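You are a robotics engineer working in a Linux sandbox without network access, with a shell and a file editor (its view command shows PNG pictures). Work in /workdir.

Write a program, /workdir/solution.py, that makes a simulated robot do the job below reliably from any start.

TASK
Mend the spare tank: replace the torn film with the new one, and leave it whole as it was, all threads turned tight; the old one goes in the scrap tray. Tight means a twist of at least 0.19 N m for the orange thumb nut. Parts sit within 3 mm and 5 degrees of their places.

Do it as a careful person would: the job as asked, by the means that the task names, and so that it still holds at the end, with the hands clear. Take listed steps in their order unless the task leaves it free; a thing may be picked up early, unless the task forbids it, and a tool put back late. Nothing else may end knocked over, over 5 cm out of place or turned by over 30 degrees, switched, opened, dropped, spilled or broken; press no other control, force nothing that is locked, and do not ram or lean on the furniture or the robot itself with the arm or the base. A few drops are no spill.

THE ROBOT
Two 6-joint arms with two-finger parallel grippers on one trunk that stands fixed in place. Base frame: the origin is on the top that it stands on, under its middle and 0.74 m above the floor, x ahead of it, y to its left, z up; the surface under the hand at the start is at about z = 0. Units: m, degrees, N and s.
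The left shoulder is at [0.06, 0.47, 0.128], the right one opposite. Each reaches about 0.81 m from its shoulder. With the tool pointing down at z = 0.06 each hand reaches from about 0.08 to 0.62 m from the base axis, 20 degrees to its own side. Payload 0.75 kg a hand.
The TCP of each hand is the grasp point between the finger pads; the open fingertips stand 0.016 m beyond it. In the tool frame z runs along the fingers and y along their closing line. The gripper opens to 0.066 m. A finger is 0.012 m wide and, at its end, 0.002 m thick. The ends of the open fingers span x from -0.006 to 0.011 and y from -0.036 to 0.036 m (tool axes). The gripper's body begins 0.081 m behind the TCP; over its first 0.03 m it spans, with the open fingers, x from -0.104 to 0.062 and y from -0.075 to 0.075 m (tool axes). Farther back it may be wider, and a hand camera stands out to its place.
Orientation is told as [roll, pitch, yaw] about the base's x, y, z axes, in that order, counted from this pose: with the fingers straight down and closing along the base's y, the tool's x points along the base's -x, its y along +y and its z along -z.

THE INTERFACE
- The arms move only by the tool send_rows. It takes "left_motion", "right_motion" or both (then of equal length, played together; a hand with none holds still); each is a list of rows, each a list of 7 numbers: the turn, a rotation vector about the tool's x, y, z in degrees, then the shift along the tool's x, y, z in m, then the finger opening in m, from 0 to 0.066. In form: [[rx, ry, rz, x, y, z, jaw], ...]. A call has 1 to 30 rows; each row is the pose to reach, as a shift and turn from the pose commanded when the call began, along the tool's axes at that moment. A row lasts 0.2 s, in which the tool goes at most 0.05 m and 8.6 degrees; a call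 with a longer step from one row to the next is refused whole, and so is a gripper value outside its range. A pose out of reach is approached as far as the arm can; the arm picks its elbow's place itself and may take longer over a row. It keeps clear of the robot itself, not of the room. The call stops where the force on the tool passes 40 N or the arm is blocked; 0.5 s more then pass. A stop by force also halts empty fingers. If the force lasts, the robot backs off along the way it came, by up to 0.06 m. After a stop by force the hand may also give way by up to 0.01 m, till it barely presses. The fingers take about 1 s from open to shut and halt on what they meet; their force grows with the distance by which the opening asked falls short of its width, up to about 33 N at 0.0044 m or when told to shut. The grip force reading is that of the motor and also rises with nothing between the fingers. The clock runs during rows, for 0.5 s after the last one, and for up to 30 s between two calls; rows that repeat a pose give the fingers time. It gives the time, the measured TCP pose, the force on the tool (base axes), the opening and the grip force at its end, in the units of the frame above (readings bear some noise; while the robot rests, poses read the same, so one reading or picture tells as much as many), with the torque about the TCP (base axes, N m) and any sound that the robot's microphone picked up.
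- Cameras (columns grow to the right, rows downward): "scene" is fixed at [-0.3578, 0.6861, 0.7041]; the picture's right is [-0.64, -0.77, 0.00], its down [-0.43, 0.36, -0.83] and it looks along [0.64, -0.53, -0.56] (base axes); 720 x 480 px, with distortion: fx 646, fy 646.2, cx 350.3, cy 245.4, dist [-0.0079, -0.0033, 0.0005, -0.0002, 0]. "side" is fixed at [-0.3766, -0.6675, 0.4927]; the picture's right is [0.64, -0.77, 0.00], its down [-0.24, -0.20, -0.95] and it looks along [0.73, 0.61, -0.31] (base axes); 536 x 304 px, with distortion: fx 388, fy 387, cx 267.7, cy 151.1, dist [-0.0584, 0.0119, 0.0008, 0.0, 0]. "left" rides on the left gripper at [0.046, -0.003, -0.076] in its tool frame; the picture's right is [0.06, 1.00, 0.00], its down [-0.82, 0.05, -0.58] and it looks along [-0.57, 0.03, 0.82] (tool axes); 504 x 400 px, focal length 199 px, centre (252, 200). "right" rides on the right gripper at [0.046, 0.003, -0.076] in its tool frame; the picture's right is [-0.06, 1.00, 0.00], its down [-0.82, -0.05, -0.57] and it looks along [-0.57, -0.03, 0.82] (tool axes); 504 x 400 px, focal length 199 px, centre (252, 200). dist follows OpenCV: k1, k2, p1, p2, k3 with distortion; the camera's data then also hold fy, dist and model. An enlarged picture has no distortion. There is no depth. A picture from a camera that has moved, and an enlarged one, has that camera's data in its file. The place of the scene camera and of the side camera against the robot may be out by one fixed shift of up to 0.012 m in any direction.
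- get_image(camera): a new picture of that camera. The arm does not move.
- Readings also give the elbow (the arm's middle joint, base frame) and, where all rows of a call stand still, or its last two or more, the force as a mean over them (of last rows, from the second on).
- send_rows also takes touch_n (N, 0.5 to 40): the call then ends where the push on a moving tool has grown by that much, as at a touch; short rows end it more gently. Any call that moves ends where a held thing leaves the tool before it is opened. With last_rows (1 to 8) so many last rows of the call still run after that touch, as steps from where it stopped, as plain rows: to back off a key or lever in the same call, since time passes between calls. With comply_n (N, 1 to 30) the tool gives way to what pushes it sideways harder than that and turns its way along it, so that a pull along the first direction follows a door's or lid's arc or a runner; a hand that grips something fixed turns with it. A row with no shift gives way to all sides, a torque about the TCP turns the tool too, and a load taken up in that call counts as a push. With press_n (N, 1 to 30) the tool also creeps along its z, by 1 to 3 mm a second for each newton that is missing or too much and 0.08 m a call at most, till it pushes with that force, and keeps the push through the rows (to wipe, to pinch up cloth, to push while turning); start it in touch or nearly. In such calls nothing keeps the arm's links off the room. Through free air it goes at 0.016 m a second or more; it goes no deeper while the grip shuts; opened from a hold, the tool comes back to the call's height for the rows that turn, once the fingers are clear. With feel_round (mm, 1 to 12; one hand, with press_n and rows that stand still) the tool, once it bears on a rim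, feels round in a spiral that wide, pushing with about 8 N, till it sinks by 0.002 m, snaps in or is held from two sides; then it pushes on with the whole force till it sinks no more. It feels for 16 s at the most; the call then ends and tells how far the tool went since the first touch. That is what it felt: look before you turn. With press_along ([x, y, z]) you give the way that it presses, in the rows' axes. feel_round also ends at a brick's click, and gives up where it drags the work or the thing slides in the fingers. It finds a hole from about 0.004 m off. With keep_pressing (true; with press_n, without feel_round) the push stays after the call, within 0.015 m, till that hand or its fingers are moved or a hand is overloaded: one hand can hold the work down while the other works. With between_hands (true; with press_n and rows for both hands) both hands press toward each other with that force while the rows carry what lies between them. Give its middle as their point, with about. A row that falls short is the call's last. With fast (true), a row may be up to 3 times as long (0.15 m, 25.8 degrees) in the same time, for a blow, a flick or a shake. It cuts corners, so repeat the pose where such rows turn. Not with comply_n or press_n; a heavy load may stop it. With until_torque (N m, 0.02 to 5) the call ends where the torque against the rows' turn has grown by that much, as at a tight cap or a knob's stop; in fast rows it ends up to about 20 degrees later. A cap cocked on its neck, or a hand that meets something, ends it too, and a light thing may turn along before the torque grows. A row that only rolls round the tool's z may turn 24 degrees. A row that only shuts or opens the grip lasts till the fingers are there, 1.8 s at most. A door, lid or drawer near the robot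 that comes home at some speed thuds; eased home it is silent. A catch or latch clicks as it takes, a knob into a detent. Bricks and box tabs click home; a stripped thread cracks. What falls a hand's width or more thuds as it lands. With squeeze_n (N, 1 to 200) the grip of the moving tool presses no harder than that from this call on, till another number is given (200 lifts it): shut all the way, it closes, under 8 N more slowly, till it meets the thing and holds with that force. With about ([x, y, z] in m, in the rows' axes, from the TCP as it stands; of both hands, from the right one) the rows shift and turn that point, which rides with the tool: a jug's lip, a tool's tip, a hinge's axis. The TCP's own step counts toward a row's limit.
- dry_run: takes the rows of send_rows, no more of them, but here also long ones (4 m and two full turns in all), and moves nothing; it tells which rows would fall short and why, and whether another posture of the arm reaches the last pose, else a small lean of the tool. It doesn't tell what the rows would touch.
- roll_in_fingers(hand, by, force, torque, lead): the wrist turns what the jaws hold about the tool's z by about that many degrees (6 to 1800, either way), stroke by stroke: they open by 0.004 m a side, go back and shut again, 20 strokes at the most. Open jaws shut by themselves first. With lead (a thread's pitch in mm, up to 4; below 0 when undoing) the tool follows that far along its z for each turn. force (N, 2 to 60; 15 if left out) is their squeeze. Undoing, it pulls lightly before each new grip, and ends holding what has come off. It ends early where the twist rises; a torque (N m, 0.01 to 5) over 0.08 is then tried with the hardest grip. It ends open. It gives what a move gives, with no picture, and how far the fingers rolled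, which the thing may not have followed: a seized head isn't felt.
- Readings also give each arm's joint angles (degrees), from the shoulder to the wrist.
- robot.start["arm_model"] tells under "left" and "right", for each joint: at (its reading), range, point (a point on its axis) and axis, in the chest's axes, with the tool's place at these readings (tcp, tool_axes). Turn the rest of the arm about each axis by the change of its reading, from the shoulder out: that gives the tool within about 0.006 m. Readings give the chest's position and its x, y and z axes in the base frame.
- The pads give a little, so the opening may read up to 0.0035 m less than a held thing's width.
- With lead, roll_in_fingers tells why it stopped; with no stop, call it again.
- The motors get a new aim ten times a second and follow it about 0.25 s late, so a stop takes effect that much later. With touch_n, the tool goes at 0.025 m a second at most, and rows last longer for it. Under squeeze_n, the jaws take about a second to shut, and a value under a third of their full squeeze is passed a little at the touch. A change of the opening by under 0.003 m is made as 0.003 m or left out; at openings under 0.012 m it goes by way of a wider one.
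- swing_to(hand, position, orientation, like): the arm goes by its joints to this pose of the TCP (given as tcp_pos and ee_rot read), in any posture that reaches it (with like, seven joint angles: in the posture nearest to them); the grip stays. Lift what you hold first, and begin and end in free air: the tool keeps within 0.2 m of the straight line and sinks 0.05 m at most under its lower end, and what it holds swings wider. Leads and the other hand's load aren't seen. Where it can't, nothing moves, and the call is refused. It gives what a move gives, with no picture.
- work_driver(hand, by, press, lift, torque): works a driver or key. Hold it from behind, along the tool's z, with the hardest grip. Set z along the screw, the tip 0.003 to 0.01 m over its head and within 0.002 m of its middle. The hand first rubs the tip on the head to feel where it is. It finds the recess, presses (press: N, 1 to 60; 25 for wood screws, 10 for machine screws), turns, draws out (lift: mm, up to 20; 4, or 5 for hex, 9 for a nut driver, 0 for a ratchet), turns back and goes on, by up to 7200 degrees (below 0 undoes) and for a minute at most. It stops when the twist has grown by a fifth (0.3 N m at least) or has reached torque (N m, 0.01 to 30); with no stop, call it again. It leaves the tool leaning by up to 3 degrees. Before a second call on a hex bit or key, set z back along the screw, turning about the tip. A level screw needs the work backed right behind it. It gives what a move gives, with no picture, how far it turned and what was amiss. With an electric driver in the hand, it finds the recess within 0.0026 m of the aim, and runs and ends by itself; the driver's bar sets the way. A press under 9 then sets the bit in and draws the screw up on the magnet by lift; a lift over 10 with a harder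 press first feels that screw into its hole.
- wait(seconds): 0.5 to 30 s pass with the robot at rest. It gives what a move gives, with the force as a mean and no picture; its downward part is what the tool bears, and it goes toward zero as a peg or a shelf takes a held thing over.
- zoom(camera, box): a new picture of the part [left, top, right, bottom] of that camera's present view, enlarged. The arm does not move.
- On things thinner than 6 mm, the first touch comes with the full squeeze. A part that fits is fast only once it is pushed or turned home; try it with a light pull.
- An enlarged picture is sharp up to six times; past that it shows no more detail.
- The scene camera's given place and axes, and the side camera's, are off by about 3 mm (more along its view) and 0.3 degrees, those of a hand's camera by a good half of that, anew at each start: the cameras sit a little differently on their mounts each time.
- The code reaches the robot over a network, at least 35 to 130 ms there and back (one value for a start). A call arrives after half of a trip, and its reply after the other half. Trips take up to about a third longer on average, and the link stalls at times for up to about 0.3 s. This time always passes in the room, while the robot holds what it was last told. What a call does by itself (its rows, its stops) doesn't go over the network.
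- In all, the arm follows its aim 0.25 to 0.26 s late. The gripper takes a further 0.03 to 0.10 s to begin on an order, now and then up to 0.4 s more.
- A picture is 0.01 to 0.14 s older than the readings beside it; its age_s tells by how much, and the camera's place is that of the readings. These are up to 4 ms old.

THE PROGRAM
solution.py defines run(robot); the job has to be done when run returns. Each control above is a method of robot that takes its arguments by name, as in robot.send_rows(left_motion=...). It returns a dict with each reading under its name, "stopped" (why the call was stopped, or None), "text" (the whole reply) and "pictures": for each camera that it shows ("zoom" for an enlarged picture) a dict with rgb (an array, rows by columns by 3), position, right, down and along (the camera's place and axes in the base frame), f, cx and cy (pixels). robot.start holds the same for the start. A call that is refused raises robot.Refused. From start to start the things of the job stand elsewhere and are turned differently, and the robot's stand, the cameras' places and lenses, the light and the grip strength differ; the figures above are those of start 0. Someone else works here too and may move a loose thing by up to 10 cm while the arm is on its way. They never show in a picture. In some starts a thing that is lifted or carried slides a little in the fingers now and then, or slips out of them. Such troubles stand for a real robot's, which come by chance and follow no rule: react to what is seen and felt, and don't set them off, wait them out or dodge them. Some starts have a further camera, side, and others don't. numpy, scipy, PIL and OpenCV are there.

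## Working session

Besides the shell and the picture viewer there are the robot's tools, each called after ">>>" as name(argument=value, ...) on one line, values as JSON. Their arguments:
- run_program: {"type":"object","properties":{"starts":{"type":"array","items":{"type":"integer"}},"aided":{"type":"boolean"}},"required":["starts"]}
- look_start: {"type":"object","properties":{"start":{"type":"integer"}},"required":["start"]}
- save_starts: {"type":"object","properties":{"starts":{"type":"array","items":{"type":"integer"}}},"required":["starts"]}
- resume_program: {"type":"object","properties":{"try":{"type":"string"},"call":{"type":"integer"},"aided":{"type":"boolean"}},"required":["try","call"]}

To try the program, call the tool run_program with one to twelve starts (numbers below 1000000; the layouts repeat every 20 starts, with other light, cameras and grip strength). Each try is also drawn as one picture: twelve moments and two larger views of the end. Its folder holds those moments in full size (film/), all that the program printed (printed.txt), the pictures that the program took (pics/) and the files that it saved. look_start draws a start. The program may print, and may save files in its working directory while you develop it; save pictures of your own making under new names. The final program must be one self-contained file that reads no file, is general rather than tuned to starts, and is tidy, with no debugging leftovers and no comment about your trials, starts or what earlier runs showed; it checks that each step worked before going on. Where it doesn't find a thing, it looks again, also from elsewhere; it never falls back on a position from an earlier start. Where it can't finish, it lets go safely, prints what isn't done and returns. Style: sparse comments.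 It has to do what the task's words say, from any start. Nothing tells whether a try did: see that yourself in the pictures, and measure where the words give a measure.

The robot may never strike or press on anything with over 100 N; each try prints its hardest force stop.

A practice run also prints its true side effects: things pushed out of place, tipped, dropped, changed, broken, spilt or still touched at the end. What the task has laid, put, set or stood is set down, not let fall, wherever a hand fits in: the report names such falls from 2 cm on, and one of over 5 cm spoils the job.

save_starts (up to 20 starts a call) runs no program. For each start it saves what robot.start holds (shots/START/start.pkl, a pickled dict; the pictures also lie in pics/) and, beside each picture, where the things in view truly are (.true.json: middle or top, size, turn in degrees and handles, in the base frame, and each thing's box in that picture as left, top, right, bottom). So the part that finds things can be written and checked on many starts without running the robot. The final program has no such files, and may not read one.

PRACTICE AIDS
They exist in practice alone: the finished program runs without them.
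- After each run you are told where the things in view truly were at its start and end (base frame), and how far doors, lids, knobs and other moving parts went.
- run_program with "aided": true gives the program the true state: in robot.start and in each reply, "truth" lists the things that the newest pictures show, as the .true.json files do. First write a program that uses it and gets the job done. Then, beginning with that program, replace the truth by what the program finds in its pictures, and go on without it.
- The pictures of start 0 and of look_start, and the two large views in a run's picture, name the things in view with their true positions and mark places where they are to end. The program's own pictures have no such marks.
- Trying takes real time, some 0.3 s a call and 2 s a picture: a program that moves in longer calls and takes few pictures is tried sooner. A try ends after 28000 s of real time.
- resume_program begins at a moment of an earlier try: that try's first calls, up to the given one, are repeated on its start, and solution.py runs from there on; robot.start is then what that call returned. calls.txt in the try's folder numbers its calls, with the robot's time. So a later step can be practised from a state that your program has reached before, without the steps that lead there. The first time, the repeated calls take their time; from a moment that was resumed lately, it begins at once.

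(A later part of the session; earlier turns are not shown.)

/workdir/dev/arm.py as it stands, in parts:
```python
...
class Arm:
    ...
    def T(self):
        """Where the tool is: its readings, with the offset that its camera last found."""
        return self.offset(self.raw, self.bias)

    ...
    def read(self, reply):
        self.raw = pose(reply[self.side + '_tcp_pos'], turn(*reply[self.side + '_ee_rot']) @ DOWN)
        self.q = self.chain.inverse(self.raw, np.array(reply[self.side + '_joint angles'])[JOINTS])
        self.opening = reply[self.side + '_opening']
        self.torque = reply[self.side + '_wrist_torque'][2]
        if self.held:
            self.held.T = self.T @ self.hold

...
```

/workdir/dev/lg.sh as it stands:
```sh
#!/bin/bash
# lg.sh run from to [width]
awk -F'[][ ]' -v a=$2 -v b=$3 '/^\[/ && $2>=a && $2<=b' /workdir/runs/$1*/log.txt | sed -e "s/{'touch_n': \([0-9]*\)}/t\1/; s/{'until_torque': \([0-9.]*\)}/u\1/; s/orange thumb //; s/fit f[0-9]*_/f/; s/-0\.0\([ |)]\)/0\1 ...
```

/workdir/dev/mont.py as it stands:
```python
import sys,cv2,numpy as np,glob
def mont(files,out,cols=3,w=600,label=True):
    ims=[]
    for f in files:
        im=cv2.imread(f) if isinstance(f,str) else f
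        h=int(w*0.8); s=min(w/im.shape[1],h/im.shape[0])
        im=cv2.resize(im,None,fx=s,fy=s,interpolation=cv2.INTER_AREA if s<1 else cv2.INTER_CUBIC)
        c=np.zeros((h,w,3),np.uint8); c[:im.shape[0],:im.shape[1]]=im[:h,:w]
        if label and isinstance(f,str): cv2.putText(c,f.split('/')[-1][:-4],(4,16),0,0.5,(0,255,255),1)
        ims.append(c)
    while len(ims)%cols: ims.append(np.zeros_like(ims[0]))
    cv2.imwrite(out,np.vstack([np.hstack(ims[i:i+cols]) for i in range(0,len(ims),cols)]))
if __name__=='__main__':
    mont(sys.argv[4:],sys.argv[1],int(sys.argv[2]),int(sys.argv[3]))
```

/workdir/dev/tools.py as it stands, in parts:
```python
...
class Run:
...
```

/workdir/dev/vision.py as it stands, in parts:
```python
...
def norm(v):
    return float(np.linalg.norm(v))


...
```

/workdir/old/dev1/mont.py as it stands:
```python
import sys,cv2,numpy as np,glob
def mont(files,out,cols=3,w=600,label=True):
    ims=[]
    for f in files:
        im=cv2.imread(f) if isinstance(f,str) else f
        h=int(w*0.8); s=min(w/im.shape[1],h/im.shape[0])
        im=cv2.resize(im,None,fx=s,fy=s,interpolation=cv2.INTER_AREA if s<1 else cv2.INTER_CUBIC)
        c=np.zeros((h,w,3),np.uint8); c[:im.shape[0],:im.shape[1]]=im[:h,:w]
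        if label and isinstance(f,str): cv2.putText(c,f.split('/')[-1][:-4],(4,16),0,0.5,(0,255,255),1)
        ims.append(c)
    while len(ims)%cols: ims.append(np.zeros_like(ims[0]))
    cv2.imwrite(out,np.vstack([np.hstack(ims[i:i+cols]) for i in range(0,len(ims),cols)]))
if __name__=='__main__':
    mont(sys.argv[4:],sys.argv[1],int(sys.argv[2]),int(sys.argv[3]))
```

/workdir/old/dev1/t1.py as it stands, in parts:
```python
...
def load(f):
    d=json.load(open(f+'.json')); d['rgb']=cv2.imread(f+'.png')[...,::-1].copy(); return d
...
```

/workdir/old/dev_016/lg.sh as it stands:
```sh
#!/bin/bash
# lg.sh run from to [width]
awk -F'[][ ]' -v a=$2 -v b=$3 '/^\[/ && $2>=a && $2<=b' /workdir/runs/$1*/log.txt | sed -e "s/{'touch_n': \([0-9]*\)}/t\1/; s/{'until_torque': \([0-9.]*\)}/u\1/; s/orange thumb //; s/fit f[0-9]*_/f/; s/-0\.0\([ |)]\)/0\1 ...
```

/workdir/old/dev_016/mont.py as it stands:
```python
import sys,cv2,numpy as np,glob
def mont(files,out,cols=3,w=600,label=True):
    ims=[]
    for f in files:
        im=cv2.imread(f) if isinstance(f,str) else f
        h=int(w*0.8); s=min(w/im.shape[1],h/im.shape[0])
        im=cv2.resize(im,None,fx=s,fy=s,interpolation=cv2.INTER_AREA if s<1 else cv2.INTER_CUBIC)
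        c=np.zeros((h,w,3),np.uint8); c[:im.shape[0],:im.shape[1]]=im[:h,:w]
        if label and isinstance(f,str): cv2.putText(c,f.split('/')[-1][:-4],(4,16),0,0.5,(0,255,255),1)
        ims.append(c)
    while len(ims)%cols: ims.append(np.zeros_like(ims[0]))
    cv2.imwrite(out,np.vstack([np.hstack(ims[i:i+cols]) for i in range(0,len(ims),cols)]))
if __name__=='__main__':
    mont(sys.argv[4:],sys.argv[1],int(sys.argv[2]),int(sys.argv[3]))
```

>>> run_program(starts=[61,62,63,64,65,66,67,68,69,70,71,72], aided=true)

```text
start 61: the program ran to its end; ended at 1400 s after 793 calls; force stops 0; side effects: none; picture: runs/018_start61/film.png
truly, at the start (base frame, m): new film middle [0.369, -0.35, 0.016], turned -167.0 degrees; red gasket middle [0.24, 0.01, 0.021], turned -90.0 degrees; black tank rim middle [0.24, 0.01, 0.025], turned -90.0 degrees; orange thumb nut middle [0.191, 0.086, 0.042], turned -90.0 degrees; orange thumb nut middle [0.191, -0.065, 0.042], turned -90.0 degrees; orange thumb nut middle [0.288, 0.086, 0.042], turned -90.0 degrees; orange thumb nut middle [0.288, -0.065, 0.042], turned -90.0 degrees; torn film middle [0.24, 0.01, 0.018], turned -90.0 degrees; scrap top [0.365, 0.38, 0.004], turned -90.0 degrees; steel bottom plate middle [0.24, 0.01, 0.024], turned -90.0 degrees; leaflet middle [0.496, -0.011, 0.133], turned -94.0 degrees; wooden rest middle [0.35, -0.33, 0.004], turned -90.0 degrees; scrap tray middle [0.365, 0.38, 0.015], turned -90.0 degrees
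truly, at the end (base frame, m): new film middle [0.241, 0.01, 0.018], turned -90.0 degrees; red gasket middle [0.24, 0.01, 0.021], turned -90.0 degrees; black tank rim middle [0.24, 0.01, 0.025], turned -90.0 degrees; orange thumb nut middle [0.192, 0.086, 0.042], turned -150.0 degrees; orange thumb nut middle [0.191, -0.065, 0.042], turned -35.0 degrees; orange thumb nut middle [0.289, 0.085, 0.042], turned -12.0 degrees; orange thumb nut middle [0.288, -0.066, 0.042], turned -71.0 degrees; torn film middle [0.366, 0.379, 0.014], turned -90.0 degrees; scrap top [0.365, 0.38, 0.004], turned -90.0 degrees; wooden rest middle [0.35, -0.33, 0.004], turned -90.0 degrees; scrap tray middle [0.365, 0.38, 0.015], turned -90.0 degrees; steel bottom plate middle [0.24, 0.01, 0.024], turned -90.0 degrees

start 62: the program ran to its end; ended at 1501 s after 862 calls; force stops 0; side effects: none; picture: runs/018_start62/film.png
truly, at the start (base frame, m): new film middle [0.195, -0.148, 0.014], turned 61.0 degrees; red gasket middle [0.19, 0.11, 0.021], turned -90.0 degrees; black tank rim middle [0.19, 0.11, 0.025], turned -90.0 degrees; orange thumb nut middle [0.141, 0.186, 0.042], turned -90.0 degrees; orange thumb nut middle [0.141, 0.035, 0.042], turned -90.0 degrees; orange thumb nut middle [0.238, 0.186, 0.042], turned -90.0 degrees; orange thumb nut middle [0.238, 0.035, 0.042], turned -90.0 degrees; torn film middle [0.19, 0.11, 0.018], turned -90.0 degrees; scrap top [0.315, 0.48, 0.004], turned -90.0 degrees; leaflet middle [0.424, 0.083, 0.133], turned -87.0 degrees; steel bottom plate middle [0.19, 0.11, 0.024], turned -90.0 degrees; scrap tray middle [0.315, 0.48, 0.015], turned -90.0 degrees; wooden rest middle [0.3, -0.23, 0.004], turned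 -90.0 degrees
truly, at the end (base frame, m): new film middle [0.189, 0.11, 0.018], turned 90.0 degrees; red gasket middle [0.19, 0.111, 0.021], turned -90.0 degrees; black tank rim middle [0.189, 0.11, 0.025], turned -91.0 degrees; orange thumb nut middle [0.141, 0.186, 0.042], turned -126.0 degrees; orange thumb nut middle [0.141, 0.035, 0.042], turned -163.0 degrees; orange thumb nut middle [0.238, 0.185, 0.042], turned -151.0 degrees; orange thumb nut middle [0.238, 0.034, 0.042], turned -113.0 degrees; torn film middle [0.339, 0.481, 0.014], turned -90.0 degrees; scrap top [0.315, 0.48, 0.004], turned -90.0 degrees; wooden rest middle [0.3, -0.23, 0.004], turned -90.0 degrees; scrap tray middle [0.315, 0.48, 0.015], turned -90.0 degrees; steel bottom plate middle [0.19, 0.11, 0.024], turned -90.0 degrees; leaflet middle [0.424, 0.083, 0.133], turned -87.0 degrees
Trying again: the fingers missed the new film.

start 63: the program ran to its end; ended at 973 s after 537 calls; force stops 0; side effects: none; picture: runs/018_start63/film.png
truly, at the start (base frame, m): new film middle [0.084, -0.252, 0.015], turned 10.0 degrees; red gasket middle [0.14, 0.01, 0.021], turned -90.0 degrees; black tank rim middle [0.14, 0.01, 0.025], turned -90.0 degrees; orange thumb nut middle [0.091, 0.086, 0.042], turned -90.0 degrees; orange thumb nut middle [0.091, -0.065, 0.042], turned -90.0 degrees; orange thumb nut middle [0.188, 0.086, 0.042], turned -90.0 degrees; orange thumb nut middle [0.188, -0.065, 0.042], turned -90.0 degrees; torn film middle [0.14, 0.01, 0.018], turned -90.0 degrees; scrap top [0.265, 0.38, 0.004], turned -90.0 degrees; leaflet middle [0.387, 0.001, 0.133], turned -93.0 degrees; steel bottom plate middle [0.14, 0.01, 0.024], turned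 -90.0 degrees; wooden rest middle [0.185, -0.3, 0.004], turned -86.0 degrees; scrap tray middle [0.265, 0.38, 0.015], turned -90.0 degrees
truly, at the end (base frame, m): new film middle [0.14, 0.011, 0.018], turned -90.0 degrees; red gasket middle [0.14, 0.011, 0.021], turned -90.0 degrees; black tank rim middle [0.14, 0.011, 0.025], turned -90.0 degrees; orange thumb nut middle [0.143, 0.142, 0.008], turned -70.0 degrees; orange thumb nut middle [-0.036, -0.128, 0.008], turned -143.0 degrees; orange thumb nut middle [0.188, 0.086, 0.042], turned -39.0 degrees; orange thumb nut middle [0.269, -0.299, 0.008], turned -180.0 degrees; torn film middle [0.262, 0.377, 0.014], turned -91.0 degrees; steel bottom plate middle [0.14, 0.01, 0.024], turned -90.0 degrees; wooden rest middle [0.185, -0.3, 0.004], turned -86.0 degrees; leaflet middle [0.387, 0.001, 0.133], turned -93.0 degrees; scrap tray middle [0.265, 0.38, 0.015], turned -90.0 degrees
Trying again: the nut slipped out of the fingers.
Trying again: the fingers do not get round the nut.
Trying again: the fingers do not get round the nut.
Trying again: the fingers do not get round the nut.
Trying again: the fingers do not get round the nut.
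Trying again: the fingers do not get round the nut.
<run_path>.Failure: the nut keeps getting away

start 64: the program ran to its end; ended at 1440 s after 828 calls; force stops 0; side effects: none; picture: runs/018_start64/film.png
truly, at the start (base frame, m): new film middle [0.258, -0.429, 0.017], turned 95.0 degrees; red gasket middle [0.14, 0.01, 0.021], turned -90.0 degrees; black tank rim middle [0.14, 0.01, 0.025], turned -90.0 degrees; orange thumb nut middle [0.091, 0.086, 0.042], turned -90.0 degrees; orange thumb nut middle [0.091, -0.065, 0.042], turned -90.0 degrees; orange thumb nut middle [0.188, 0.086, 0.042], turned -90.0 degrees; orange thumb nut middle [0.188, -0.065, 0.042], turned -90.0 degrees; torn film middle [0.14, 0.01, 0.018], turned -90.0 degrees; scrap top [0.265, 0.38, 0.004], turned -90.0 degrees; leaflet middle [0.379, -0.01, 0.133], turned -94.0 degrees; steel bottom plate middle [0.14, 0.01, 0.024], turned -90.0 degrees; wooden rest middle [0.25, -0.33, 0.004], turned -90.0 degrees; scrap tray middle [0.265, 0.38, 0.015], turned -90.0 degrees
truly, at the end (base frame, m): new film middle [0.14, 0.011, 0.018], turned 90.0 degrees; red gasket middle [0.141, 0.009, 0.021], turned -90.0 degrees; black tank rim middle [0.14, 0.01, 0.025], turned -90.0 degrees; orange thumb nut middle [0.092, 0.086, 0.042], turned 108.0 degrees; orange thumb nut middle [0.091, -0.065, 0.042], turned 58.0 degrees; orange thumb nut middle [0.189, 0.085, 0.042], turned -98.0 degrees; orange thumb nut middle [0.188, -0.066, 0.042], turned -5.0 degrees; torn film middle [0.264, 0.379, 0.014], turned -90.0 degrees; scrap top [0.265, 0.38, 0.004], turned -90.0 degrees; wooden rest middle [0.25, -0.33, 0.004], turned -90.0 degrees; scrap tray middle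 [0.265, 0.38, 0.015], turned -90.0 degrees; leaflet middle [0.379, -0.01, 0.133], turned -94.0 degrees; steel bottom plate middle [0.14, 0.01, 0.024], turned -90.0 degrees

start 65: the program ran to its end; ended at 1489 s after 817 calls; force stops 0; side effects: none; picture: runs/018_start65/film.png
truly, at the start (base frame, m): new film middle [0.051, -0.244, 0.01], turned 167.0 degrees; red gasket middle [0.14, -0.04, 0.021], turned -90.0 degrees; black tank rim middle [0.14, -0.04, 0.025], turned -90.0 degrees; orange thumb nut middle [0.091, 0.036, 0.042], turned -90.0 degrees; orange thumb nut middle [0.092, -0.115, 0.042], turned -90.0 degrees; orange thumb nut middle [0.188, 0.036, 0.042], turned -90.0 degrees; orange thumb nut middle [0.189, -0.115, 0.042], turned -90.0 degrees; torn film middle [0.14, -0.04, 0.018], turned -90.0 degrees; scrap top [0.265, 0.33, 0.004], turned -90.0 degrees; leaflet middle [0.401, -0.053, 0.133], turned -93.0 degrees; wooden rest middle [0.25, -0.38, 0.004], turned -90.0 degrees; steel bottom plate middle [0.14, -0.04, 0.024], turned -90.0 degrees; scrap tray middle [0.265, 0.33, 0.015], turned -90.0 degrees
truly, at the end (base frame, m): new film middle [0.14, -0.039, 0.018], turned 89.0 degrees; red gasket middle [0.139, -0.04, 0.021], turned -90.0 degrees; black tank rim middle [0.14, -0.041, 0.025], turned -90.0 degrees; orange thumb nut middle [0.092, 0.036, 0.042], turned -37.0 degrees; orange thumb nut middle [0.091, -0.115, 0.042], turned -75.0 degrees; orange thumb nut middle [0.189, 0.035, 0.042], turned 118.0 degrees; orange thumb nut middle [0.188, -0.116, 0.042], turned -21.0 degrees; torn film middle [0.266, 0.331, 0.014], turned -89.0 degrees; scrap top [0.265, 0.33, 0.004], turned -90.0 degrees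; scrap tray middle [0.265, 0.33, 0.015], turned -90.0 degrees; wooden rest middle [0.25, -0.38, 0.004], turned -90.0 degrees; steel bottom plate middle [0.14, -0.04, 0.024], turned -90.0 degrees; leaflet middle [0.401, -0.053, 0.133], turned -93.0 degrees

start 66: the program ran to its end; ended at 1452 s after 784 calls; force stops 0; side effects: none; picture: runs/018_start66/film.png
truly, at the start (base frame, m): new film middle [0.049, -0.204, 0.01], turned 10.0 degrees; red gasket middle [0.14, 0.06, 0.021], turned -90.0 degrees; black tank rim middle [0.14, 0.06, 0.025], turned -90.0 degrees; orange thumb nut middle [0.091, 0.136, 0.042], turned -90.0 degrees; orange thumb nut middle [0.091, -0.015, 0.042], turned -90.0 degrees; orange thumb nut middle [0.188, 0.136, 0.042], turned -90.0 degrees; orange thumb nut middle [0.188, -0.015, 0.042], turned -90.0 degrees; torn film middle [0.14, 0.06, 0.018], turned -90.0 degrees; scrap top [0.265, 0.43, 0.004], turned -90.0 degrees; wooden rest middle [0.25, -0.28, 0.004], turned -90.0 degrees; scrap tray middle [0.265, 0.43, 0.015], turned -90.0 degrees; leaflet middle [0.393, 0.063, 0.133], turned -93.0 degrees; steel bottom plate middle [0.14, 0.06, 0.024], turned -90.0 degrees
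truly, at the end (base frame, m): new film middle [0.14, 0.059, 0.018], turned -91.0 degrees; red gasket middle [0.141, 0.061, 0.021], turned -90.0 degrees; black tank rim middle [0.141, 0.06, 0.025], turned -90.0 degrees; orange thumb nut middle [0.092, 0.136, 0.042], turned -88.0 degrees; orange thumb nut middle [0.091, -0.015, 0.042], turned -82.0 degrees; orange thumb nut middle [0.189, 0.135, 0.042], turned -64.0 degrees; orange thumb nut middle [0.188, -0.016, 0.042], turned -76.0 degrees; torn film middle [0.289, 0.428, 0.014], turned -90.0 degrees; scrap top [0.265, 0.43, 0.004], turned -90.0 degrees; wooden rest middle [0.25, -0.28, 0.004], turned -90.0 degrees; scrap tray middle [0.265, 0.43, 0.015], turned -90.0 degrees; leaflet middle [0.393, 0.063, 0.133], turned -93.0 degrees; steel bottom plate middle [0.14, 0.06, 0.024], turned -90.0 degrees

start 67: the program ran to its end; ended at 418 s after 148 calls; force stops 0; side effects: vr nut0 is still touched; picture: runs/018_start67/film.png
truly, at the start (base frame, m): new film middle [0.288, -0.283, 0.018], turned -75.0 degrees; red gasket middle [0.24, 0.11, 0.021], turned -90.0 degrees; black tank rim middle [0.24, 0.11, 0.025], turned -90.0 degrees; orange thumb nut middle [0.191, 0.186, 0.042], turned -90.0 degrees; orange thumb nut middle [0.191, 0.035, 0.042], turned -90.0 degrees; orange thumb nut middle [0.288, 0.186, 0.042], turned -90.0 degrees; orange thumb nut middle [0.288, 0.035, 0.042], turned -90.0 degrees; torn film middle [0.24, 0.11, 0.018], turned -90.0 degrees; scrap top [0.365, 0.48, 0.004], turned -90.0 degrees; steel bottom plate middle [0.24, 0.11, 0.024], turned -90.0 degrees; leaflet middle [0.463, 0.113, 0.133], turned -91.0 degrees; scrap tray middle [0.365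, 0.48, 0.015], turned -90.0 degrees; wooden rest middle [0.324, -0.296, 0.004], turned -109.0 degrees
truly, at the end (base frame, m): new film middle [0.288, -0.283, 0.018], turned -75.0 degrees; red gasket middle [0.24, 0.11, 0.021], turned -90.0 degrees; black tank rim middle [0.24, 0.11, 0.025], turned -90.0 degrees; orange thumb nut middle [-0.081, 0.359, 0.054], turned -134.0 degrees; orange thumb nut middle [0.127, -0.067, 0.008], turned 22.0 degrees; orange thumb nut middle [0.221, 0.373, 0.008], turned -67.0 degrees; orange thumb nut middle [0.22, 0.311, 0.008], turned -37.0 degrees; torn film middle [0.24, 0.11, 0.018], turned -90.0 degrees; scrap top [0.365, 0.48, 0.004], turned -90.0 degrees; wooden rest middle [0.324, -0.296, 0.004], turned -109.0 degrees; steel bottom plate middle [0.24, 0.11, 0.024], turned -90.0 degrees
<run_path>.Failure: the left arm was stopped: out of reach

start 68: the program ran to its end; ended at 1456 s after 803 calls; force stops 0; side effects: none; picture: runs/018_start68/film.png
truly, at the start (base frame, m): new film middle [0.264, -0.312, 0.015], turned -25.0 degrees; red gasket middle [0.14, 0.11, 0.021], turned -90.0 degrees; black tank rim middle [0.14, 0.11, 0.025], turned -90.0 degrees; orange thumb nut middle [0.091, 0.186, 0.042], turned -90.0 degrees; orange thumb nut middle [0.091, 0.035, 0.042], turned -90.0 degrees; orange thumb nut middle [0.188, 0.186, 0.042], turned -90.0 degrees; orange thumb nut middle [0.188, 0.035, 0.042], turned -90.0 degrees; torn film middle [0.14, 0.11, 0.018], turned -90.0 degrees; scrap top [0.265, 0.48, 0.004], turned -90.0 degrees; leaflet middle [0.383, 0.105, 0.133], turned -90.0 degrees; steel bottom plate middle [0.14, 0.11, 0.024], turned -90.0 degrees; scrap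 tray middle [0.265, 0.48, 0.015], turned -90.0 degrees; wooden rest middle [0.183, -0.256, 0.004], turned -93.0 degrees
truly, at the end (base frame, m): new film middle [0.141, 0.111, 0.018], turned -90.0 degrees; red gasket middle [0.139, 0.11, 0.021], turned -90.0 degrees; black tank rim middle [0.139, 0.11, 0.025], turned -90.0 degrees; orange thumb nut middle [0.092, 0.186, 0.042], turned -88.0 degrees; orange thumb nut middle [0.091, 0.035, 0.042], turned 120.0 degrees; orange thumb nut middle [0.189, 0.186, 0.042], turned -168.0 degrees; orange thumb nut middle [0.188, 0.035, 0.042], turned -129.0 degrees; torn film middle [0.266, 0.478, 0.014], turned -90.0 degrees; scrap top [0.265, 0.48, 0.004], turned -90.0 degrees; wooden rest middle [0.183, -0.256, 0.004], turned -93.0 degrees; scrap tray middle [0.265, 0.48, 0.015], turned -90.0 degrees; steel bottom plate middle [0.14, 0.11, 0.024], turned -90.0 degrees; leaflet middle [0.383, 0.105, 0.133], turned -90.0 degrees

start 69: the program ran to its end; ended at 1404 s after 773 calls; force stops 0; side effects: none; picture: runs/018_start69/film.png
truly, at the start (base frame, m): new film middle [0.103, -0.219, 0.01], turned -11.0 degrees; red gasket middle [0.14, 0.06, 0.021], turned -90.0 degrees; black tank rim middle [0.14, 0.06, 0.025], turned -90.0 degrees; orange thumb nut middle [0.091, 0.136, 0.042], turned -90.0 degrees; orange thumb nut middle [0.092, -0.015, 0.042], turned -90.0 degrees; orange thumb nut middle [0.188, 0.136, 0.042], turned -90.0 degrees; orange thumb nut middle [0.189, -0.015, 0.042], turned -90.0 degrees; torn film middle [0.14, 0.06, 0.018], turned -90.0 degrees; scrap top [0.265, 0.43, 0.004], turned -90.0 degrees; leaflet middle [0.356, 0.045, 0.133], turned -88.0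 degrees; steel bottom plate middle [0.14, 0.06, 0.024], turned -90.0 degrees; wooden rest middle [0.25, -0.28, 0.004], turned -90.0 degrees; scrap tray middle [0.265, 0.43, 0.015], turned -90.0 degrees
truly, at the end (base frame, m): new film middle [0.14, 0.06, 0.018], turned -90.0 degrees; red gasket middle [0.14, 0.06, 0.021], turned -91.0 degrees; black tank rim middle [0.14, 0.061, 0.025], turned -90.0 degrees; orange thumb nut middle [0.092, 0.136, 0.042], turned -66.0 degrees; orange thumb nut middle [0.091, -0.015, 0.042], turned -119.0 degrees; orange thumb nut middle [0.189, 0.135, 0.042], turned -46.0 degrees; orange thumb nut middle [0.188, -0.016, 0.042], turned 14.0 degrees; torn film middle [0.266, 0.43, 0.014], turned -90.0 degrees; scrap top [0.265, 0.43, 0.004], turned -90.0 degrees; scrap tray middle [0.265, 0.43, 0.015], turned -90.0 degrees; wooden rest middle [0.25, -0.28, 0.004], turned -90.0 degrees; leaflet middle [0.356, 0.045, 0.133], turned -88.0 degrees; steel bottom plate middle [0.14, 0.06, 0.024], turned -90.0 degrees
Trying again: the nut is not where it was.

start 70: the program ran to its end; ended at 1500 s after 844 calls; force stops 0; side effects: none; picture: runs/018_start70/film.png
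truly, at the start (base frame, m): new film middle [0.366, -0.274, 0.018], turned 106.0 degrees; red gasket middle [0.24, 0.06, 0.021], turned -90.0 degrees; black tank rim middle [0.24, 0.06, 0.025], turned -90.0 degrees; orange thumb nut middle [0.191, 0.136, 0.042], turned -90.0 degrees; orange thumb nut middle [0.191, -0.015, 0.042], turned -90.0 degrees; orange thumb nut middle [0.288, 0.136, 0.042], turned -90.0 degrees; orange thumb nut middle [0.288, -0.015, 0.042], turned -90.0 degrees; torn film middle [0.24, 0.06, 0.018], turned -90.0 degrees; scrap top [0.365, 0.43, 0.004], turned -90.0 degrees; leaflet middle [0.444, 0.068, 0.133], turned -91.0 degrees; steel bottom plate middle [0.24, 0.06, 0.024], turned -90.0 degrees; wooden rest middle [0.322, -0.278, 0.004], turned -83.0 degrees; scrap tray middle [0.365, 0.43, 0.015], turned -90.0 degrees
truly, at the end (base frame, m): new film middle [0.241, 0.059, 0.018], turned 90.0 degrees; red gasket middle [0.24, 0.06, 0.021], turned -90.0 degrees; black tank rim middle [0.24, 0.061, 0.025], turned -91.0 degrees; orange thumb nut middle [0.192, 0.136, 0.042], turned -37.0 degrees; orange thumb nut middle [0.191, -0.015, 0.042], turned -34.0 degrees; orange thumb nut middle [0.289, 0.135, 0.042], turned -82.0 degrees; orange thumb nut middle [0.288, -0.016, 0.042], turned 65.0 degrees; torn film middle [0.361, 0.429, 0.014], turned -91.0 degrees; scrap top [0.365, 0.43, 0.004], turned -90.0 degrees; wooden rest middle [0.322, -0.278, 0.004], turned -83.0 degrees; scrap tray middle [0.365, 0.43, 0.015], turned -90.0 degrees; steel bottom plate middle [0.24, 0.06, 0.024], turned -90.0 degrees; leaflet middle [0.444, 0.068, 0.133], turned -91.0 degrees
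Trying again: the nut slipped out of the fingers.
Trying again: the rim slipped out of the fingers.

start 71: the program ran to its end; ended at 1486 s after 872 calls; force stops 0; side effects: none; picture: runs/018_start71/film.png
truly, at the start (base frame, m): new film middle [0.144, -0.212, 0.01], turned 172.0 degrees; red gasket middle [0.24, 0.06, 0.021], turned -90.0 degrees; black tank rim middle [0.24, 0.06, 0.025], turned -90.0 degrees; orange thumb nut middle [0.191, 0.136, 0.042], turned -90.0 degrees; orange thumb nut middle [0.192, -0.015, 0.042], turned -90.0 degrees; orange thumb nut middle [0.288, 0.136, 0.042], turned -90.0 degrees; orange thumb nut middle [0.289, -0.015, 0.042], turned -90.0 degrees; torn film middle [0.24, 0.06, 0.018], turned -90.0 degrees; scrap top [0.365, 0.43, 0.004], turned -90.0 degrees; steel bottom plate middle [0.24, 0.06, 0.024], turned -90.0 degrees; leaflet middle [0.503, 0.06, 0.133], turned -90.0 degrees; wooden rest middle [0.35, -0.28, 0.004], turned -90.0 degrees; scrap tray middle [0.365, 0.43, 0.015], turned -90.0 degrees
truly, at the end (base frame, m): new film middle [0.24, 0.061, 0.018], turned 90.0 degrees; red gasket middle [0.241, 0.061, 0.021], turned -90.0 degrees; black tank rim middle [0.241, 0.061, 0.025], turned -90.0 degrees; orange thumb nut middle [0.192, 0.136, 0.042], turned -45.0 degrees; orange thumb nut middle [0.191, -0.015, 0.042], turned -77.0 degrees; orange thumb nut middle [0.289, 0.135, 0.042], turned 131.0 degrees; orange thumb nut middle [0.288, -0.016, 0.042], turned -44.0 degrees; torn film middle [0.367, 0.434, 0.014], turned -89.0 degrees; scrap top [0.365, 0.43, 0.004], turned -90.0 degrees; wooden rest middle [0.35, -0.28, 0.004], turned -90.0 degrees; scrap tray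 middle [0.365, 0.43, 0.015], turned -90.0 degrees; steel bottom plate middle [0.24, 0.06, 0.024], turned -90.0 degrees; leaflet middle [0.503, 0.06, 0.133], turned -90.0 degrees
Trying again: the nut is not where it was.

start 72: the program ran to its end; ended at 1349 s after 715 calls; force stops 0; side effects: none; picture: runs/018_start72/film.png
truly, at the start (base frame, m): new film middle [0.227, -0.219, 0.01], turned 7.0 degrees; red gasket middle [0.29, 0.01, 0.021], turned -90.0 degrees; black tank rim middle [0.29, 0.01, 0.025], turned -90.0 degrees; orange thumb nut middle [0.241, 0.086, 0.042], turned -90.0 degrees; orange thumb nut middle [0.241, -0.065, 0.042], turned -90.0 degrees; orange thumb nut middle [0.338, 0.086, 0.042], turned -90.0 degrees; orange thumb nut middle [0.338, -0.065, 0.042], turned -90.0 degrees; torn film middle [0.29, 0.01, 0.018], turned -90.0 degrees; scrap top [0.415, 0.38, 0.004], turned -90.0 degrees; steel bottom plate middle [0.29, 0.01, 0.024], turned -90.0 degrees; leaflet middle [0.54, -0.019, 0.133], turned -87.0 degrees; scrap tray middle [0.415, 0.38, 0.015], turned -90.0 degrees; wooden rest middle [0.4, -0.33, 0.004], turned -90.0 degrees
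truly, at the end (base frame, m): new film middle [0.289, 0.009, 0.018], turned -90.0 degrees; red gasket middle [0.291, 0.011, 0.021], turned -91.0 degrees; black tank rim middle [0.29, 0.01, 0.025], turned -90.0 degrees; orange thumb nut middle [0.242, 0.086, 0.042], turned -99.0 degrees; orange thumb nut middle [0.241, -0.065, 0.042], turned -25.0 degrees; orange thumb nut middle [0.339, 0.085, 0.042], turned 2.0 degrees; orange thumb nut middle [0.338, -0.066, 0.042], turned -122.0 degrees; torn film middle [0.416, 0.379, 0.014], turned -90.0 degrees; scrap top [0.415, 0.38, 0.004], turned -90.0 degrees; wooden rest middle [0.4, -0.33, 0.004], turned -90.0 degrees; scrap tray middle [0.415, 0.38, 0.015], turned -90.0 degrees; steel bottom plate middle [0.29, 0.01, 0.024], turned -90.0 degrees
```

```bash
cd /workdir; for s in 61 62 64 65 66 68 69 70 71 72; do echo -n "$s: "; grep -E "TWISTS" runs/018_start$s/log.txt | sed 's/.*TWISTS //' | awk '{ if (NF>12) printf "[n%d %s %s ", NF,$(NF-1),$NF; else printf "%s ", $0}'; grep "real time" runs/018_start$s/log.txt | sed 's/.*real/real/'; done
cat > dev/ev.py <<'E'
import sys,pickle,glob,re,numpy as np
# lists slips and things moved while no hand held anything
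for run in sys.argv[1:]:
  for d in sorted(glob.glob('/workdir/runs/%s*'%run)):
    log,start=pickle.load(open(d+'/log.pkl','rb')); last={}; op={'left':1,'right':1}; jaw=dict(op); quiet=0
    who={int(m[1]):m[2] for m in re.finditer(r'^\[(\d+) \d+s\] send .* (\S+)$',open(d+'/log.txt').read(),re.M)}
    for n,(name,kw,o) in enumerate([(0,{},start)]+log):
        for s in op:
            if s+'_motion' in kw:
                j=kw[s+'_motion'][-1][6]
                if j==0 and jaw[s]==0 and op[s]>0.008 and o[s+'_opening']<0.006: print(d[-11:],n,'SLIP',s,'w%.0f'%(op[s]*1000),(np.array(o[s+'_tcp_pos'])*1000).round(),who.get(n),'|',(o['stopped'] or '')[:110])
                jaw[s]=j
            op[s]=o.get(s+'_opening',op[s])
        now={}
        for t in o.get('truth') or []:
            if 'centre' in t: now.setdefault(t['name'],[]).append(np.r_[np.array(t['centre'])*1000,t['yaw'],t['tilt']])
        hands=[np.array(o[s+'_tcp_pos'])*1000 for s in op if s+'_tcp_pos' in o] or hands
        quiet=0 if min(jaw.values())==0 else quiet+1
        for k,v in now.items():
            for p in v:
                old=last.get(k,[])
                if old and quiet>3 and min(np.linalg.norm(p[:3]-q[:3]) for q in old)>12 and (len(old)>=4 or 'nut' not in k): print(d[-11:],n,'MOVED',k,p.round(),'nearest old',min(old,key=lambda q:np.linalg.norm(p[:3]-q[:3])).round(),who.get(n))
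            last[k]=(v+[q for q in last.get(k,[]) if min(np.linalg.norm(p[:3]-q[:3]) for p in v)>12])[:40] if 'nut' in k else v
E
python3 dev/ev.py 017 018
```

```text
61: [n17 0.04 0.07] [0.28 0.24 0.24 0.21 0.3 0.35 0.35] [n17 0.04 0.09] [0.18 0.21 0.24 0.29 0.25 0.42 0.36] [n17 0.08 0.05] [0.22 0.25 0.25 0.24 0.14 0.29 0.35 0.44] [0.19 0.27 0.26 0.35 0.27 0.4 0.44] [0.46 0.54] real time 2088 cpu 90
62: [n17 0.03 0.08] [0.2 0.27 0.29 0.3 0.37 0.41] [0.21 0.27 0.33 0.37] [n17 0.07 0.07] [0.24 0.27 0.34 0.39] [0.26 0.36 0.31 0.24 0.26 0.22 0.36 0.4] [0.31 0.39] real time 2113 cpu 94
64: [n17 0.08 0.11] [0.24 0.26 0.32 0.34 0.36] [0.19 0.24 0.44 0.54] [0.21 0.27 0.31 0.34 0.27 0.24 0.25 0.23 0.4 0.39] [0.26 0.3 0.35 0.36] [0.24 0.27 0.42] real time 2073 cpu 96
65: [0.23 0.32 0.37] [0.28 0.3 0.3 0.32 0.25 0.25 0.36 0.37] [n17 0.07 0.03] [0.19 0.19 0.28 0.27 0.36 0.33] [n17 0.08 0.03] [0.24 0.28 0.37 0.33] [0.35 0.39] real time 2118 cpu 93
66: [0.26 0.29 0.34 0.34 0.42] [n17 0.04 0.03] [0.25 0.24 0.31 0.37 0.43] [n17 0.34 0.35] [0.23 0.28 0.33 0.38] [0.31 0.25 0.29 0.37 0.43] real time 2066 cpu 92
68: [n17 0.06 0.05] [0.19 0.25 0.24 0.26 0.29 0.32 0.37] [n17 0.01 0.03] [0.23 0.28 0.34 0.38] [0.42 0.42] [n17 0.02 0.06] [0.27 0.3 0.35 0.4] [0.32 0.26 0.21 0.33 0.37] real time 2180 cpu 87
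69: [n17 0.06 0.05] [0.21 0.23 0.29 0.33 0.35 0.42] [0.25 0.28 0.29 0.38 0.36] [n17 0.03 0.03] [0.22 0.21 0.3 0.31 0.39] [0.3 0.31 0.3 0.38 0.48] [0.42 0.39] real time 2001 cpu 93
70: [0.25 0.29 0.34 0.46] [n17 0.06 0.11] [0.18 0.31 0.36 0.24 0.42 0.31] [n17 0.04 0.02] [0.23 0.26 0.31 0.23 0.23 0.29 0.33 0.4] [0.26 0.34 0.32 0.4] [0.24 0.3 0.45] real time 2126 cpu 100
71: [n17 0.08 0.03] [0.21 0.29 0.27 0.33 0.35 0.31 0.26 0.18 0.29 0.46] [n17 0.1 0.08] [0.18 0.25 0.31 0.34 0.27 0.44] [n17 0.04 0.05] [0.2 0.26 0.29 0.38 0.39] [n17 0.02 0.06] [0.29 0.31 0.35 0.3 0.23 0.24 0.3 0.41] [0.34 0.29 0.19 0.22 0.36 0.41] real time 2135 cpu 88
72: [n17 0.01 0.08] [0.19 0.25 0.32 0.31 0.39] [0.23 0.27 0.32 0.32 0.43] [0.27 0.29 0.35 0.34] [0.2 0.38 0.34] [0.33 0.27 0.19 0.4 0.42] real time 2010 cpu 85
018_start62 253 MOVED new film [ 124. -125.   10.   61.    0.] nearest old [ 195. -148.   14.   61.    4.] settle<approach
018_start63 452 SLIP left w25 [ 72. 135.  94.] travel<slip_on | stopped in row 7 (left hand): the held thing left the tool; the commanded pose is now the measured one
018_start70 147 SLIP left w26 [185. 224.  32.] settle<set_down | stopped in row 7 (left hand): the held thing left the tool; the commanded pose is now the measured one
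018_start70 362 SLIP left w15 [-16. 181.  43.] take<bring | stopped in row 8 (left hand): the held thing left the tool; the commanded pose is now the measured one
018_start71 395 MOVED orange thumb nut [368. 194.   8.  10.   0.] nearest old [288. 234.   8.   4.   0.] settle<approach
```

```bash
cd /workdir; dev/lg.sh 018_start62 248 262 200 | grep -v candid | cut -c1-200; echo; dev/lg.sh 018_start67 140 150 220| grep -v TRUTH; echo; dev/lg.sh 018_start63 449 478 200 | grep -v "candid.*find" | cut -c1-190
```

```text
[248 585s] f112 <genexpr><sight tray 18/38 torn 242/254 (340.5 480.5 4.0|0.0 0 0.1) arm [-0.54 -0.24 -0.85 0.23 0.21 -0.03]
[248 585s] f113 <genexpr><sight tray 18/38 torn 242/254 (340.5 480.5 4.0|0.0 0 0.1) arm [-0.54 -0.24 -0.85 0.23 0.21 -0.03]
[248 585s] STEP laying the new film
[249 586s] send l 4 [345.1 574.5 92.8] [0.5 -0.5 -1.0] F [0.4 -0.3 -2.2] Tz -0.02 op 27.8 0 rise<travel
[250 590s] send l 13 [200. 346.6 230.9] [0.8 1.2 -1.2] F [-0.8 1.0 -0.9] Tz -0.01 op 27.8 0.1 travel<park
[251 592s] send r 9 [153.8 -238.5 89.5] [-3.3 -4.1 -32.4] F [-0.4 -1.3 -0.2] Tz 0.01 op 28.1 0 travel<approach
[252 592s] f114 <genexpr><sight new 320/396 (199.4 -146.3 3.6|0.4 -4.6 -29.8) arm [0.19 -0.29 -0.19 0.03 -0.18 -0.07]
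[252 592s] f115 <genexpr><sight new 320/396 (199.4 -146.3 3.6|0.4 -4.5 -29.8) arm [0.19 -0.29 -0.19 0.03 -0.18 -0.07]
[253 594s] send r 5 [154.6 -236.3 52.3] [-2.1 -4.2 -32.9] F [0.2 -0.2 0.7] Tz -0.01 op 28.1 0.1 settle<approach
[253 594s] TRUTH new film (124 -125 10 y61 t0)
[254 595s] send r 3 [153.9 -236.6 54.8] [-1.4 -3.9 -32.8] F [1.3 1.4 -0.4] Tz -0.03 op 28.1 0 settle<approach
[255 597s] send r 3 [153.4 -239.2 51.2] [-2.3 -4.2 -32.8] F [0.4 -1.1 0.7] Tz 0 op 28.1 0.1 settle<approach
[256 598s] send r 3 [153.5 -237.9 54.5] [-1.8 -4.0 -32.9] F [0.0 0.1 -1.6] Tz 0 op 28.1 0.1 settle<approach
[257 598s] f116 <genexpr><sight new 0/232 arm [0. -0. 0. 0. 0. 0.]
[257 598s] f117 <genexpr><sight new 124/264 (209.3 -152.1 3.1|0.3 -5.2 -29.8) arm [10.31 -5.85 -0.46 -0.3 -0.28 -0.03]
[258 600s] send r 4 [175.3 -248.5 53.8] [-1.7 -4.9 -33.1] F [0.4 1.8 0.2] Tz -0.02 op 28.1 0.1 settle<approach
[259 601s] send r 3 [173. -248.8 53.9] [-1.9 -4.9 -33.1] F [0.8 0.9 -0.3] Tz -0.03 op 28.1 0.1 settle<approach
[260 602s] send r 3 [173.5 -249.4 50.5] [-2.4 -5.0 -32.5] F [-0.7 0.7 0.1] Tz -0.05 op 28.1 0.1 settle<approach
[261 603s] send r 3 [172.4 -248.9 53.4] [-1.8 -4.9 -32.8] F [0.7 1.2 -0.1] Tz 0.02 op 28.1 0 settle<approach
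[262 603s] f118 <genexpr><sight new 107/221 (209.1 -152.9 3.7|0.3 -5.1 -29.8) arm [-0.26 -1. 0.77 0.05 0.04 0.02]
[262 603s] f119 <genexpr><sight new 107/221 (209.1 -152.9 3.7|0.3 -5.1 -29.8) arm [-0.26 -1. 0.77 0.05 0.04 0.02]

[140 407s] f059 <genexpr><sight stop 0/20 torn 10/37 gask 1/30 rim 65/86 nut 51/53 arm [-0.28 0.1 -0.04 0.03 0.02 0.19]
[140 407s] f060 <genexpr><sight stop 0/20 torn 10/37 gask 1/30 rim 65/86 nut 51/53 arm [-0.28 0.1 -0.04 0.03 0.02 0.19]
[140 407s] NUT height 0.04074271955255987
[141 409s] send l 2 [188.1 187.8 61.2] [2.2 -3.6 173.2] F [-0.6 -0.2 0.3] Tz 0.04 op 25.0 32.9 grip<take
[142 411s] send l 8 t8 [187.6 187.3 78.7] [2.4 -3.7 178.6] F [0.0 -0.1 -1.7] Tz 0.02 op 25.0 33.7 slide<take
[143 411s] f061 <genexpr><sight stop 40/53 plat 8/12 torn 41/54 gask 11/34 rim 277/333 nut 33/34 (187.1 185.9 58.0|-0.6 0.1 -0.5) arm [-0.47 -0.12 0.29 -0.05 -0.02 0.04]
[144 413s] send l 4 [187.5 186.8 93.8] [2.4 -3.8 178.7] F [-0.2 -1.1 -2.0] Tz -0.02 op 25.0 33.2 rise<travel
[145 415s] send l 9 [14.1 278.8 94.1] [0.5 -4.0 178.8] F [0.8 -2.3 0.1] Tz -0.07 op 25.0 32.5 travel<set_down
[146 417s] send l 7 [-81.3 368.9 92. ] [-3.4 -1.7 179.4] F [0.7 0.7 -0.4] Tz -0.05 op 25.0 32.5 travel<set_down
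[147 417s] f062 <genexpr><sight nut 28/37 (-83.2 367.7 70.6|0.3 -0.5 0.2) arm [0. 0. 0. 0. 0. 0.]
[148 418s] send l 7 [-81.6 370. 63.1] [-3.5 -1.4 179.3] F [0.7 -0.3 -0.9] Tz 0.02 op 25.0 33.1 settle<set_down
[148 418s] Traceback (most recent call last):
[148 418s] real time 629 cpu 25

[449 876s] f181 <genexpr><sight nut 35/36 (-62.6 121.5 19.4|-0.1 -0.1 -0.3) arm [0. 0. 0. 0. 0. 0.]
[450 878s] send l 6 [-62.7 122.1 98.2] [3.1 -2.4 152.4] F [-0.6 -0.2 -0.9] Tz -0.04 op 25.3 33.2 rise<travel
[450 878s] TRUTH nut (-48 127 81 y-138 t0) (-36 -128 8 y-143 t0) (188 86 42 y-39 t0) (269 -299 8 y-180 t0)
[451 881s] send l 7 [64.7 142.1 98. ] [4.0 -1.3 152.4] F [-0.8 -2.2 -0.4] Tz 0.02 op 25.3 33.2 travel<slip_on
[451 881s] TRUTH nut (76 148 82 y-138 t0) (-36 -128 8 y-143 t0) (188 86 42 y-39 t0) (269 -299 8 y-180 t0)
[452 882s] send l 30 [71.8 134.8 94.4] [2.7 -2.9 -176.1] F [-0.2 1.5 0.3] Tz -0.03 op 0 25.4 STOP row 7 the held thing left the tool; the commanded pose is now the measured one travel<slip_o
[452 882s] TRUTH nut (143 142 8 y-70 t180) (-36 -128 8 y-143 t0) (188 86 42 y-39 t0) (269 -299 8 y-180 t0)
[453 884s] send l 2 [71.8 134.7 94.5] [2.7 -2.9 -176.1] F [0.0 -1.1 0.3] Tz 0.01 op 40.0 0.2 grip<recover
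[458 886s] send l 5 [130.2 135.1 129.8] [3.6 -2.5 -177.6] F [0.3 1.4 -2.0] Tz 0 op 66.0 0 travel<confirm
[459 886s] f186 candidates<confirm nut 35/51 (135.1 135.6 -2.6|0 0 0) arm 
[460 893s] send l 30 [135. 135.8 94.1] [-3.6 0.8 -27.4] F [-0.4 -0.6 0.7] Tz -0.02 op 40.0 0.1 travel<approach
[461 893s] f187 <genexpr><sight stop 79/125 plat 20/29 new 25/41 gask 33/41 rim 100/214 nut 39/41 nut 42/53 (135.3 135.7 -3.9|0.0 -0.1 0) arm [-1.2 0.24 -1.64 -0.4 -0.72 -0.74]
[461 893s] f188 <genexpr><sight stop 79/125 plat 20/29 new 25/41 gask 33/41 rim 100/214 nut 39/41 nut 42/53 (135.3 135.7 -3.9|0.0 -0.1 0) arm [-1.2 0.24 -1.64 -0.4 -0.72 -0.74]
[462 895s] send l 6 [134.8 134.7 46.1] [-3.9 -0.5 -28.3] F [0.4 -0.1 1.2] Tz 0.01 op 40.0 0.1 settle<approach
[463 895s] f189 <genexpr><sight stop 56/107 plat 20/32 new 7/24 gask 21/38 rim 116/175 nut 49/49 nut 50/53 (135.5 135.6 -4.6|0.0 -0.1 0.1) arm [0.69 -0.31 -0.32 -0.15 -0.07 0.18]
[463 895s] f190 <genexpr><sight stop 56/107 plat 20/32 new 7/24 gask 21/38 rim 116/175 nut 49/49 nut 50/53 (135.5 135.6 -4.6|0.0 -0.1 0.1) arm [0.69 -0.31 -0.32 -0.15 -0.07 0.18]
[464 898s] send l 9 t5 [134.9 135.1 25.2] [-3.9 -0.4 -27.9] F [-0.2 -0.5 -0.6] Tz -0.06 op 40.0 0.1 STOP row 8 lower<approach
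[465 900s] send l 4 t5 [134.8 135.5 24.2] [-3.8 -0.2 -27.5] F [-1.3 0.2 0.1] Tz -0.03 op 40.0 0 STOP row 4 lower<approach
[466 901s] send l 4 t5 [135. 135.7 23.8] [-3.8 -0.3 -27.5] F [-0.3 0.1 -0.3] Tz -0.02 op 40.0 0 STOP row 3 lower<approach
[467 903s] send l 7 [135.8 136.5 102.2] [-4.8 -1.2 -27.1] F [0.3 -0.1 -1.9] Tz -0.02 op 40.0 0.1 rise<recover
[472 905s] send l 8 [131. 137.1 125. ] [-4.0 1.7 1.9] F [0.2 -0.4 -1.6] Tz -0.03 op 66.0 0.1 travel<confirm
[473 905s] f195 candidates<confirm nut 46/52 (134.4 137.1 -3.6|0.1 -0.2 0) arm 
[474 908s] send l 8 [133.9 134.4 93.4] [-3.6 -0.5 -27.7] F [-1.2 -0.1 1.4] Tz 0.04 op 40.0 0.2 travel<approach
[475 908s] f196 <genexpr><sight stop 83/121 plat 19/28 new 28/44 gask 33/44 rim 103/220 nut 46/47 nut 48/54 (135.9 135.4 -4.9|0.1 -0.4 0) arm [-0.79 0.51 -0.16 -0.04 0.1 -0.47]
[475 908s] f197 <genexpr><sight stop 83/121 plat 19/28 new 28/44 gask 33/44 rim 103/220 nut 46/47 nut 48/54 (135.9 135.4 -4.8|0.1 -0.4 -0.1) arm [-0.79 0.51 -0.16 -0.05 0.1 -0.47]
[476 910s] send l 6 [134.8 135.8 43.8] [-4.0 -0.6 -28.0] F [0.1 -1.0 1.1] Tz 0.03 op 40.0 0.1 settle<approach
[477 911s] send l 3 [134.1 135.8 43.1] [-3.8 -0.6 -28.1] F [-0.8 1.3 0.7] Tz 0.01 op 40.0 0.1 settle<approach
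[478 912s] send l 3 [134.4 134.9 46.1] [-3.9 -0.9 -28.3] F [0.7 -0.3 -0.8] Tz 0.03 op 40.0 0 settle<approach
```

```bash
cd /workdir; cat > dev/t16.py <<'E'
exec(open('/workdir/dev/tools.py').read())
import collections,re
S=collections.defaultdict(list)
for d in sorted(glob.glob('/workdir/runs/018*')):
    recs=pickle.load(open(d+'/fits.pkl','rb')); best={}
    for r in recs:
        if r['who']=='<genexpr>' and r['arm'] and (r['call'] not in best or r['matched'].sum()>best[r['call']]['matched'].sum()): best[r['call']]=r
    for c,r in best.items():
        for i,p in enumerate(r['parts']):
            if p[4]:
                x=r['x'][i]; Rt=r['arm'][0][:3,:3]; a,b=Rt.T@x[:3],Rt.T@x[3:]
                S['held '+p[0]].append(r['matched'][i]/max(1,r['expected'][i]))
                if norm(a)>2.6 or norm(b)>4.5: print(d[-2:],c,p[0],a.round(1),b.round(1),r['matched'][i],r['expected'][i])
            elif p[3][0,0]>15 and r['expected'][i]>20: S['lying '+p[0]].append(r['matched'][i]/r['expected'][i])
for k,v in sorted(S.items()): print(k,len(v),np.quantile(v,[0,.02,.1,.5]).round(2))
R=Run('018_start67'); print([l for l in R.log[147][2]['text'].split('\n') if 'left' in l and ('reach' in l or 'angles' in l)], R.start['arm_model']['left']['range'])
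E
python3 dev/t16.py; for s in 62 66; do grep -E "tray [0-9]" runs/018_start$s/log.txt | grep -v "candidates<find" | cut -c1-200|head -8; done
```

```text
61 309 gasket [-0.1 -0.   4.1] [ 0.4  0.7 -0. ] 163 165
61 361 rim [-1.   0.   0.8] [0.7 4.8 0.1] 255 403
65 209 rim [-0.9  0.   1.4] [0.  5.2 0. ] 377 414
70 197 rim [-0.8 -0.   1.1] [-0.3  4.9  0. ] 324 369
held gasket 115 [0.87 0.89 0.91 0.95]
held new film 90 [0.79 0.89 0.91 0.93]
held nut 454 [0.3  0.54 0.74 0.97]
held rim 192 [0.55 0.57 0.63 0.77]
held torn film 35 [0.81 0.87 0.91 0.93]
lying gasket 22 [0.69 0.7  0.77 0.93]
lying new film 18 [0.47 0.58 0.8  0.91]
lying nut 99 [0.   0.67 0.7  0.83]
lying rim 34 [0.63 0.65 0.7  0.84]
lying torn film 11 [0.95 0.95 0.95 0.96]
lying tray 27 [0.47 0.48 0.64 0.87]
['left_joint angles: [140.7, -25.5, 0.0, 148.2, 4.2, 58.6, -42.3]', "left hand out of reach, approached as far as the arm can: row 3 (row 3: the arm would meet the robot's body; short by 0.008 m and 0.0 degrees)"] [[-175.0, 175.0], [-104.0, 70.0], [0.0, 0.0], [2.0, 178.0], [-175.0, 175.0], [-105.0, 126.0], [-175.0, 175.0]]
[226 551s] fit f0226_102 candidates<confirm tray 133/195 (340.5 481.2 -1.2|0.1 0.1 0.4) arm 
[226 551s] fit f0226_103 candidates<confirm tray 71/214 (312.4 589.3 -1.2|0.1 0.1 0.3) arm 
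[241 576s] fit f0241_109 <genexpr><sight tray 26/40 (341.0 480.2 -1.3|0.1 0.1 0.3) torn 154/166 (288.5 483.6 91.1|-0.3 0.6 0.4) arm [0.11 -0.22 -0.05 -0.02 -0.01 -0.01]
[241 576s] fit f0241_110 <genexpr><sight tray 26/40 (341.0 480.2 -1.3|0.1 0.1 0.3) torn 154/166 (288.5 483.6 91.1|-0.3 0.6 0.4) arm [0.11 -0.22 -0.05 -0.02 -0.01 -0.01]
[243 577s] fit f0243_111 <genexpr><sight tray 22/30 torn 153/167 (341.2 480.2 69.6|-0.1 0.4 0.2) arm [0.02 0.03 0.01 0. 0.02 -0.06]
[248 585s] fit f0248_112 <genexpr><sight tray 18/38 torn 242/254 (340.5 480.5 4.0|0.0 0.0 0.1) arm [-0.54 -0.24 -0.85 0.23 0.21 -0.03]
[248 585s] fit f0248_113 <genexpr><sight tray 18/38 torn 242/254 (340.5 480.5 4.0|0.0 0.0 0.1) arm [-0.54 -0.24 -0.85 0.23 0.21 -0.03]
[242 574s] fit f0242_098 candidates<confirm tray 129/195 (286.7 426.9 -3.2|-0.0 0.4 -1.3) arm 
[242 574s] fit f0242_099 candidates<confirm tray 4/206 (275.3 544.8 -0.0|0.0 0.0 6.8) arm 
[242 574s] fit f0242_100 candidates<confirm tray 4/156 (298.5 323.5 -0.0|-0.0 -0.0 18.4) arm 
[255 596s] fit f0255_106 <genexpr><sight tray 26/41 (290.5 426.7 -3.2|-0.0 0.4 -0.4) torn 168/187 (234.2 427.4 89.1|-0.5 2.0 -1.0) arm [0.81 -0.04 0.02 -0.01 -0.1 0.14]
[255 596s] fit f0255_107 <genexpr><sight tray 26/41 (290.5 426.7 -3.2|-0.0 0.4 -0.4) torn 168/187 (234.2 427.4 89.0|-0.5 2.0 -1.0) arm [0.81 -0.04 0.02 -0.01 -0.1 0.14]
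[257 598s] fit f0257_108 <genexpr><sight tray 23/31 (290.7 427.4 -3.2|-0.0 0.3 -0.3) torn 169/186 (289.0 425.3 69.8|-0.6 1.0 -0.6) arm [-0.01 0.56 0.18 0.04 -0.01 0.04]
[262 606s] fit f0262_109 <genexpr><sight tray 19/39 (290.8 428.0 -3.1|0.0 0.3 -0.2) torn 276/288 (290.0 425.4 4.0|-0.0 0.0 -0.3) arm [-0.36 0.22 -2.6 0.18 0.61 0.15]
[262 606s] fit f0262_110 <genexpr><sight tray 19/39 (290.8 428.0 -3.1|0.0 0.3 -0.2) torn 276/288 (290.0 425.4 4.0|-0.0 0.0 -0.3) arm [-0.36 0.22 -2.61 0.18 0.61 0.15]
```

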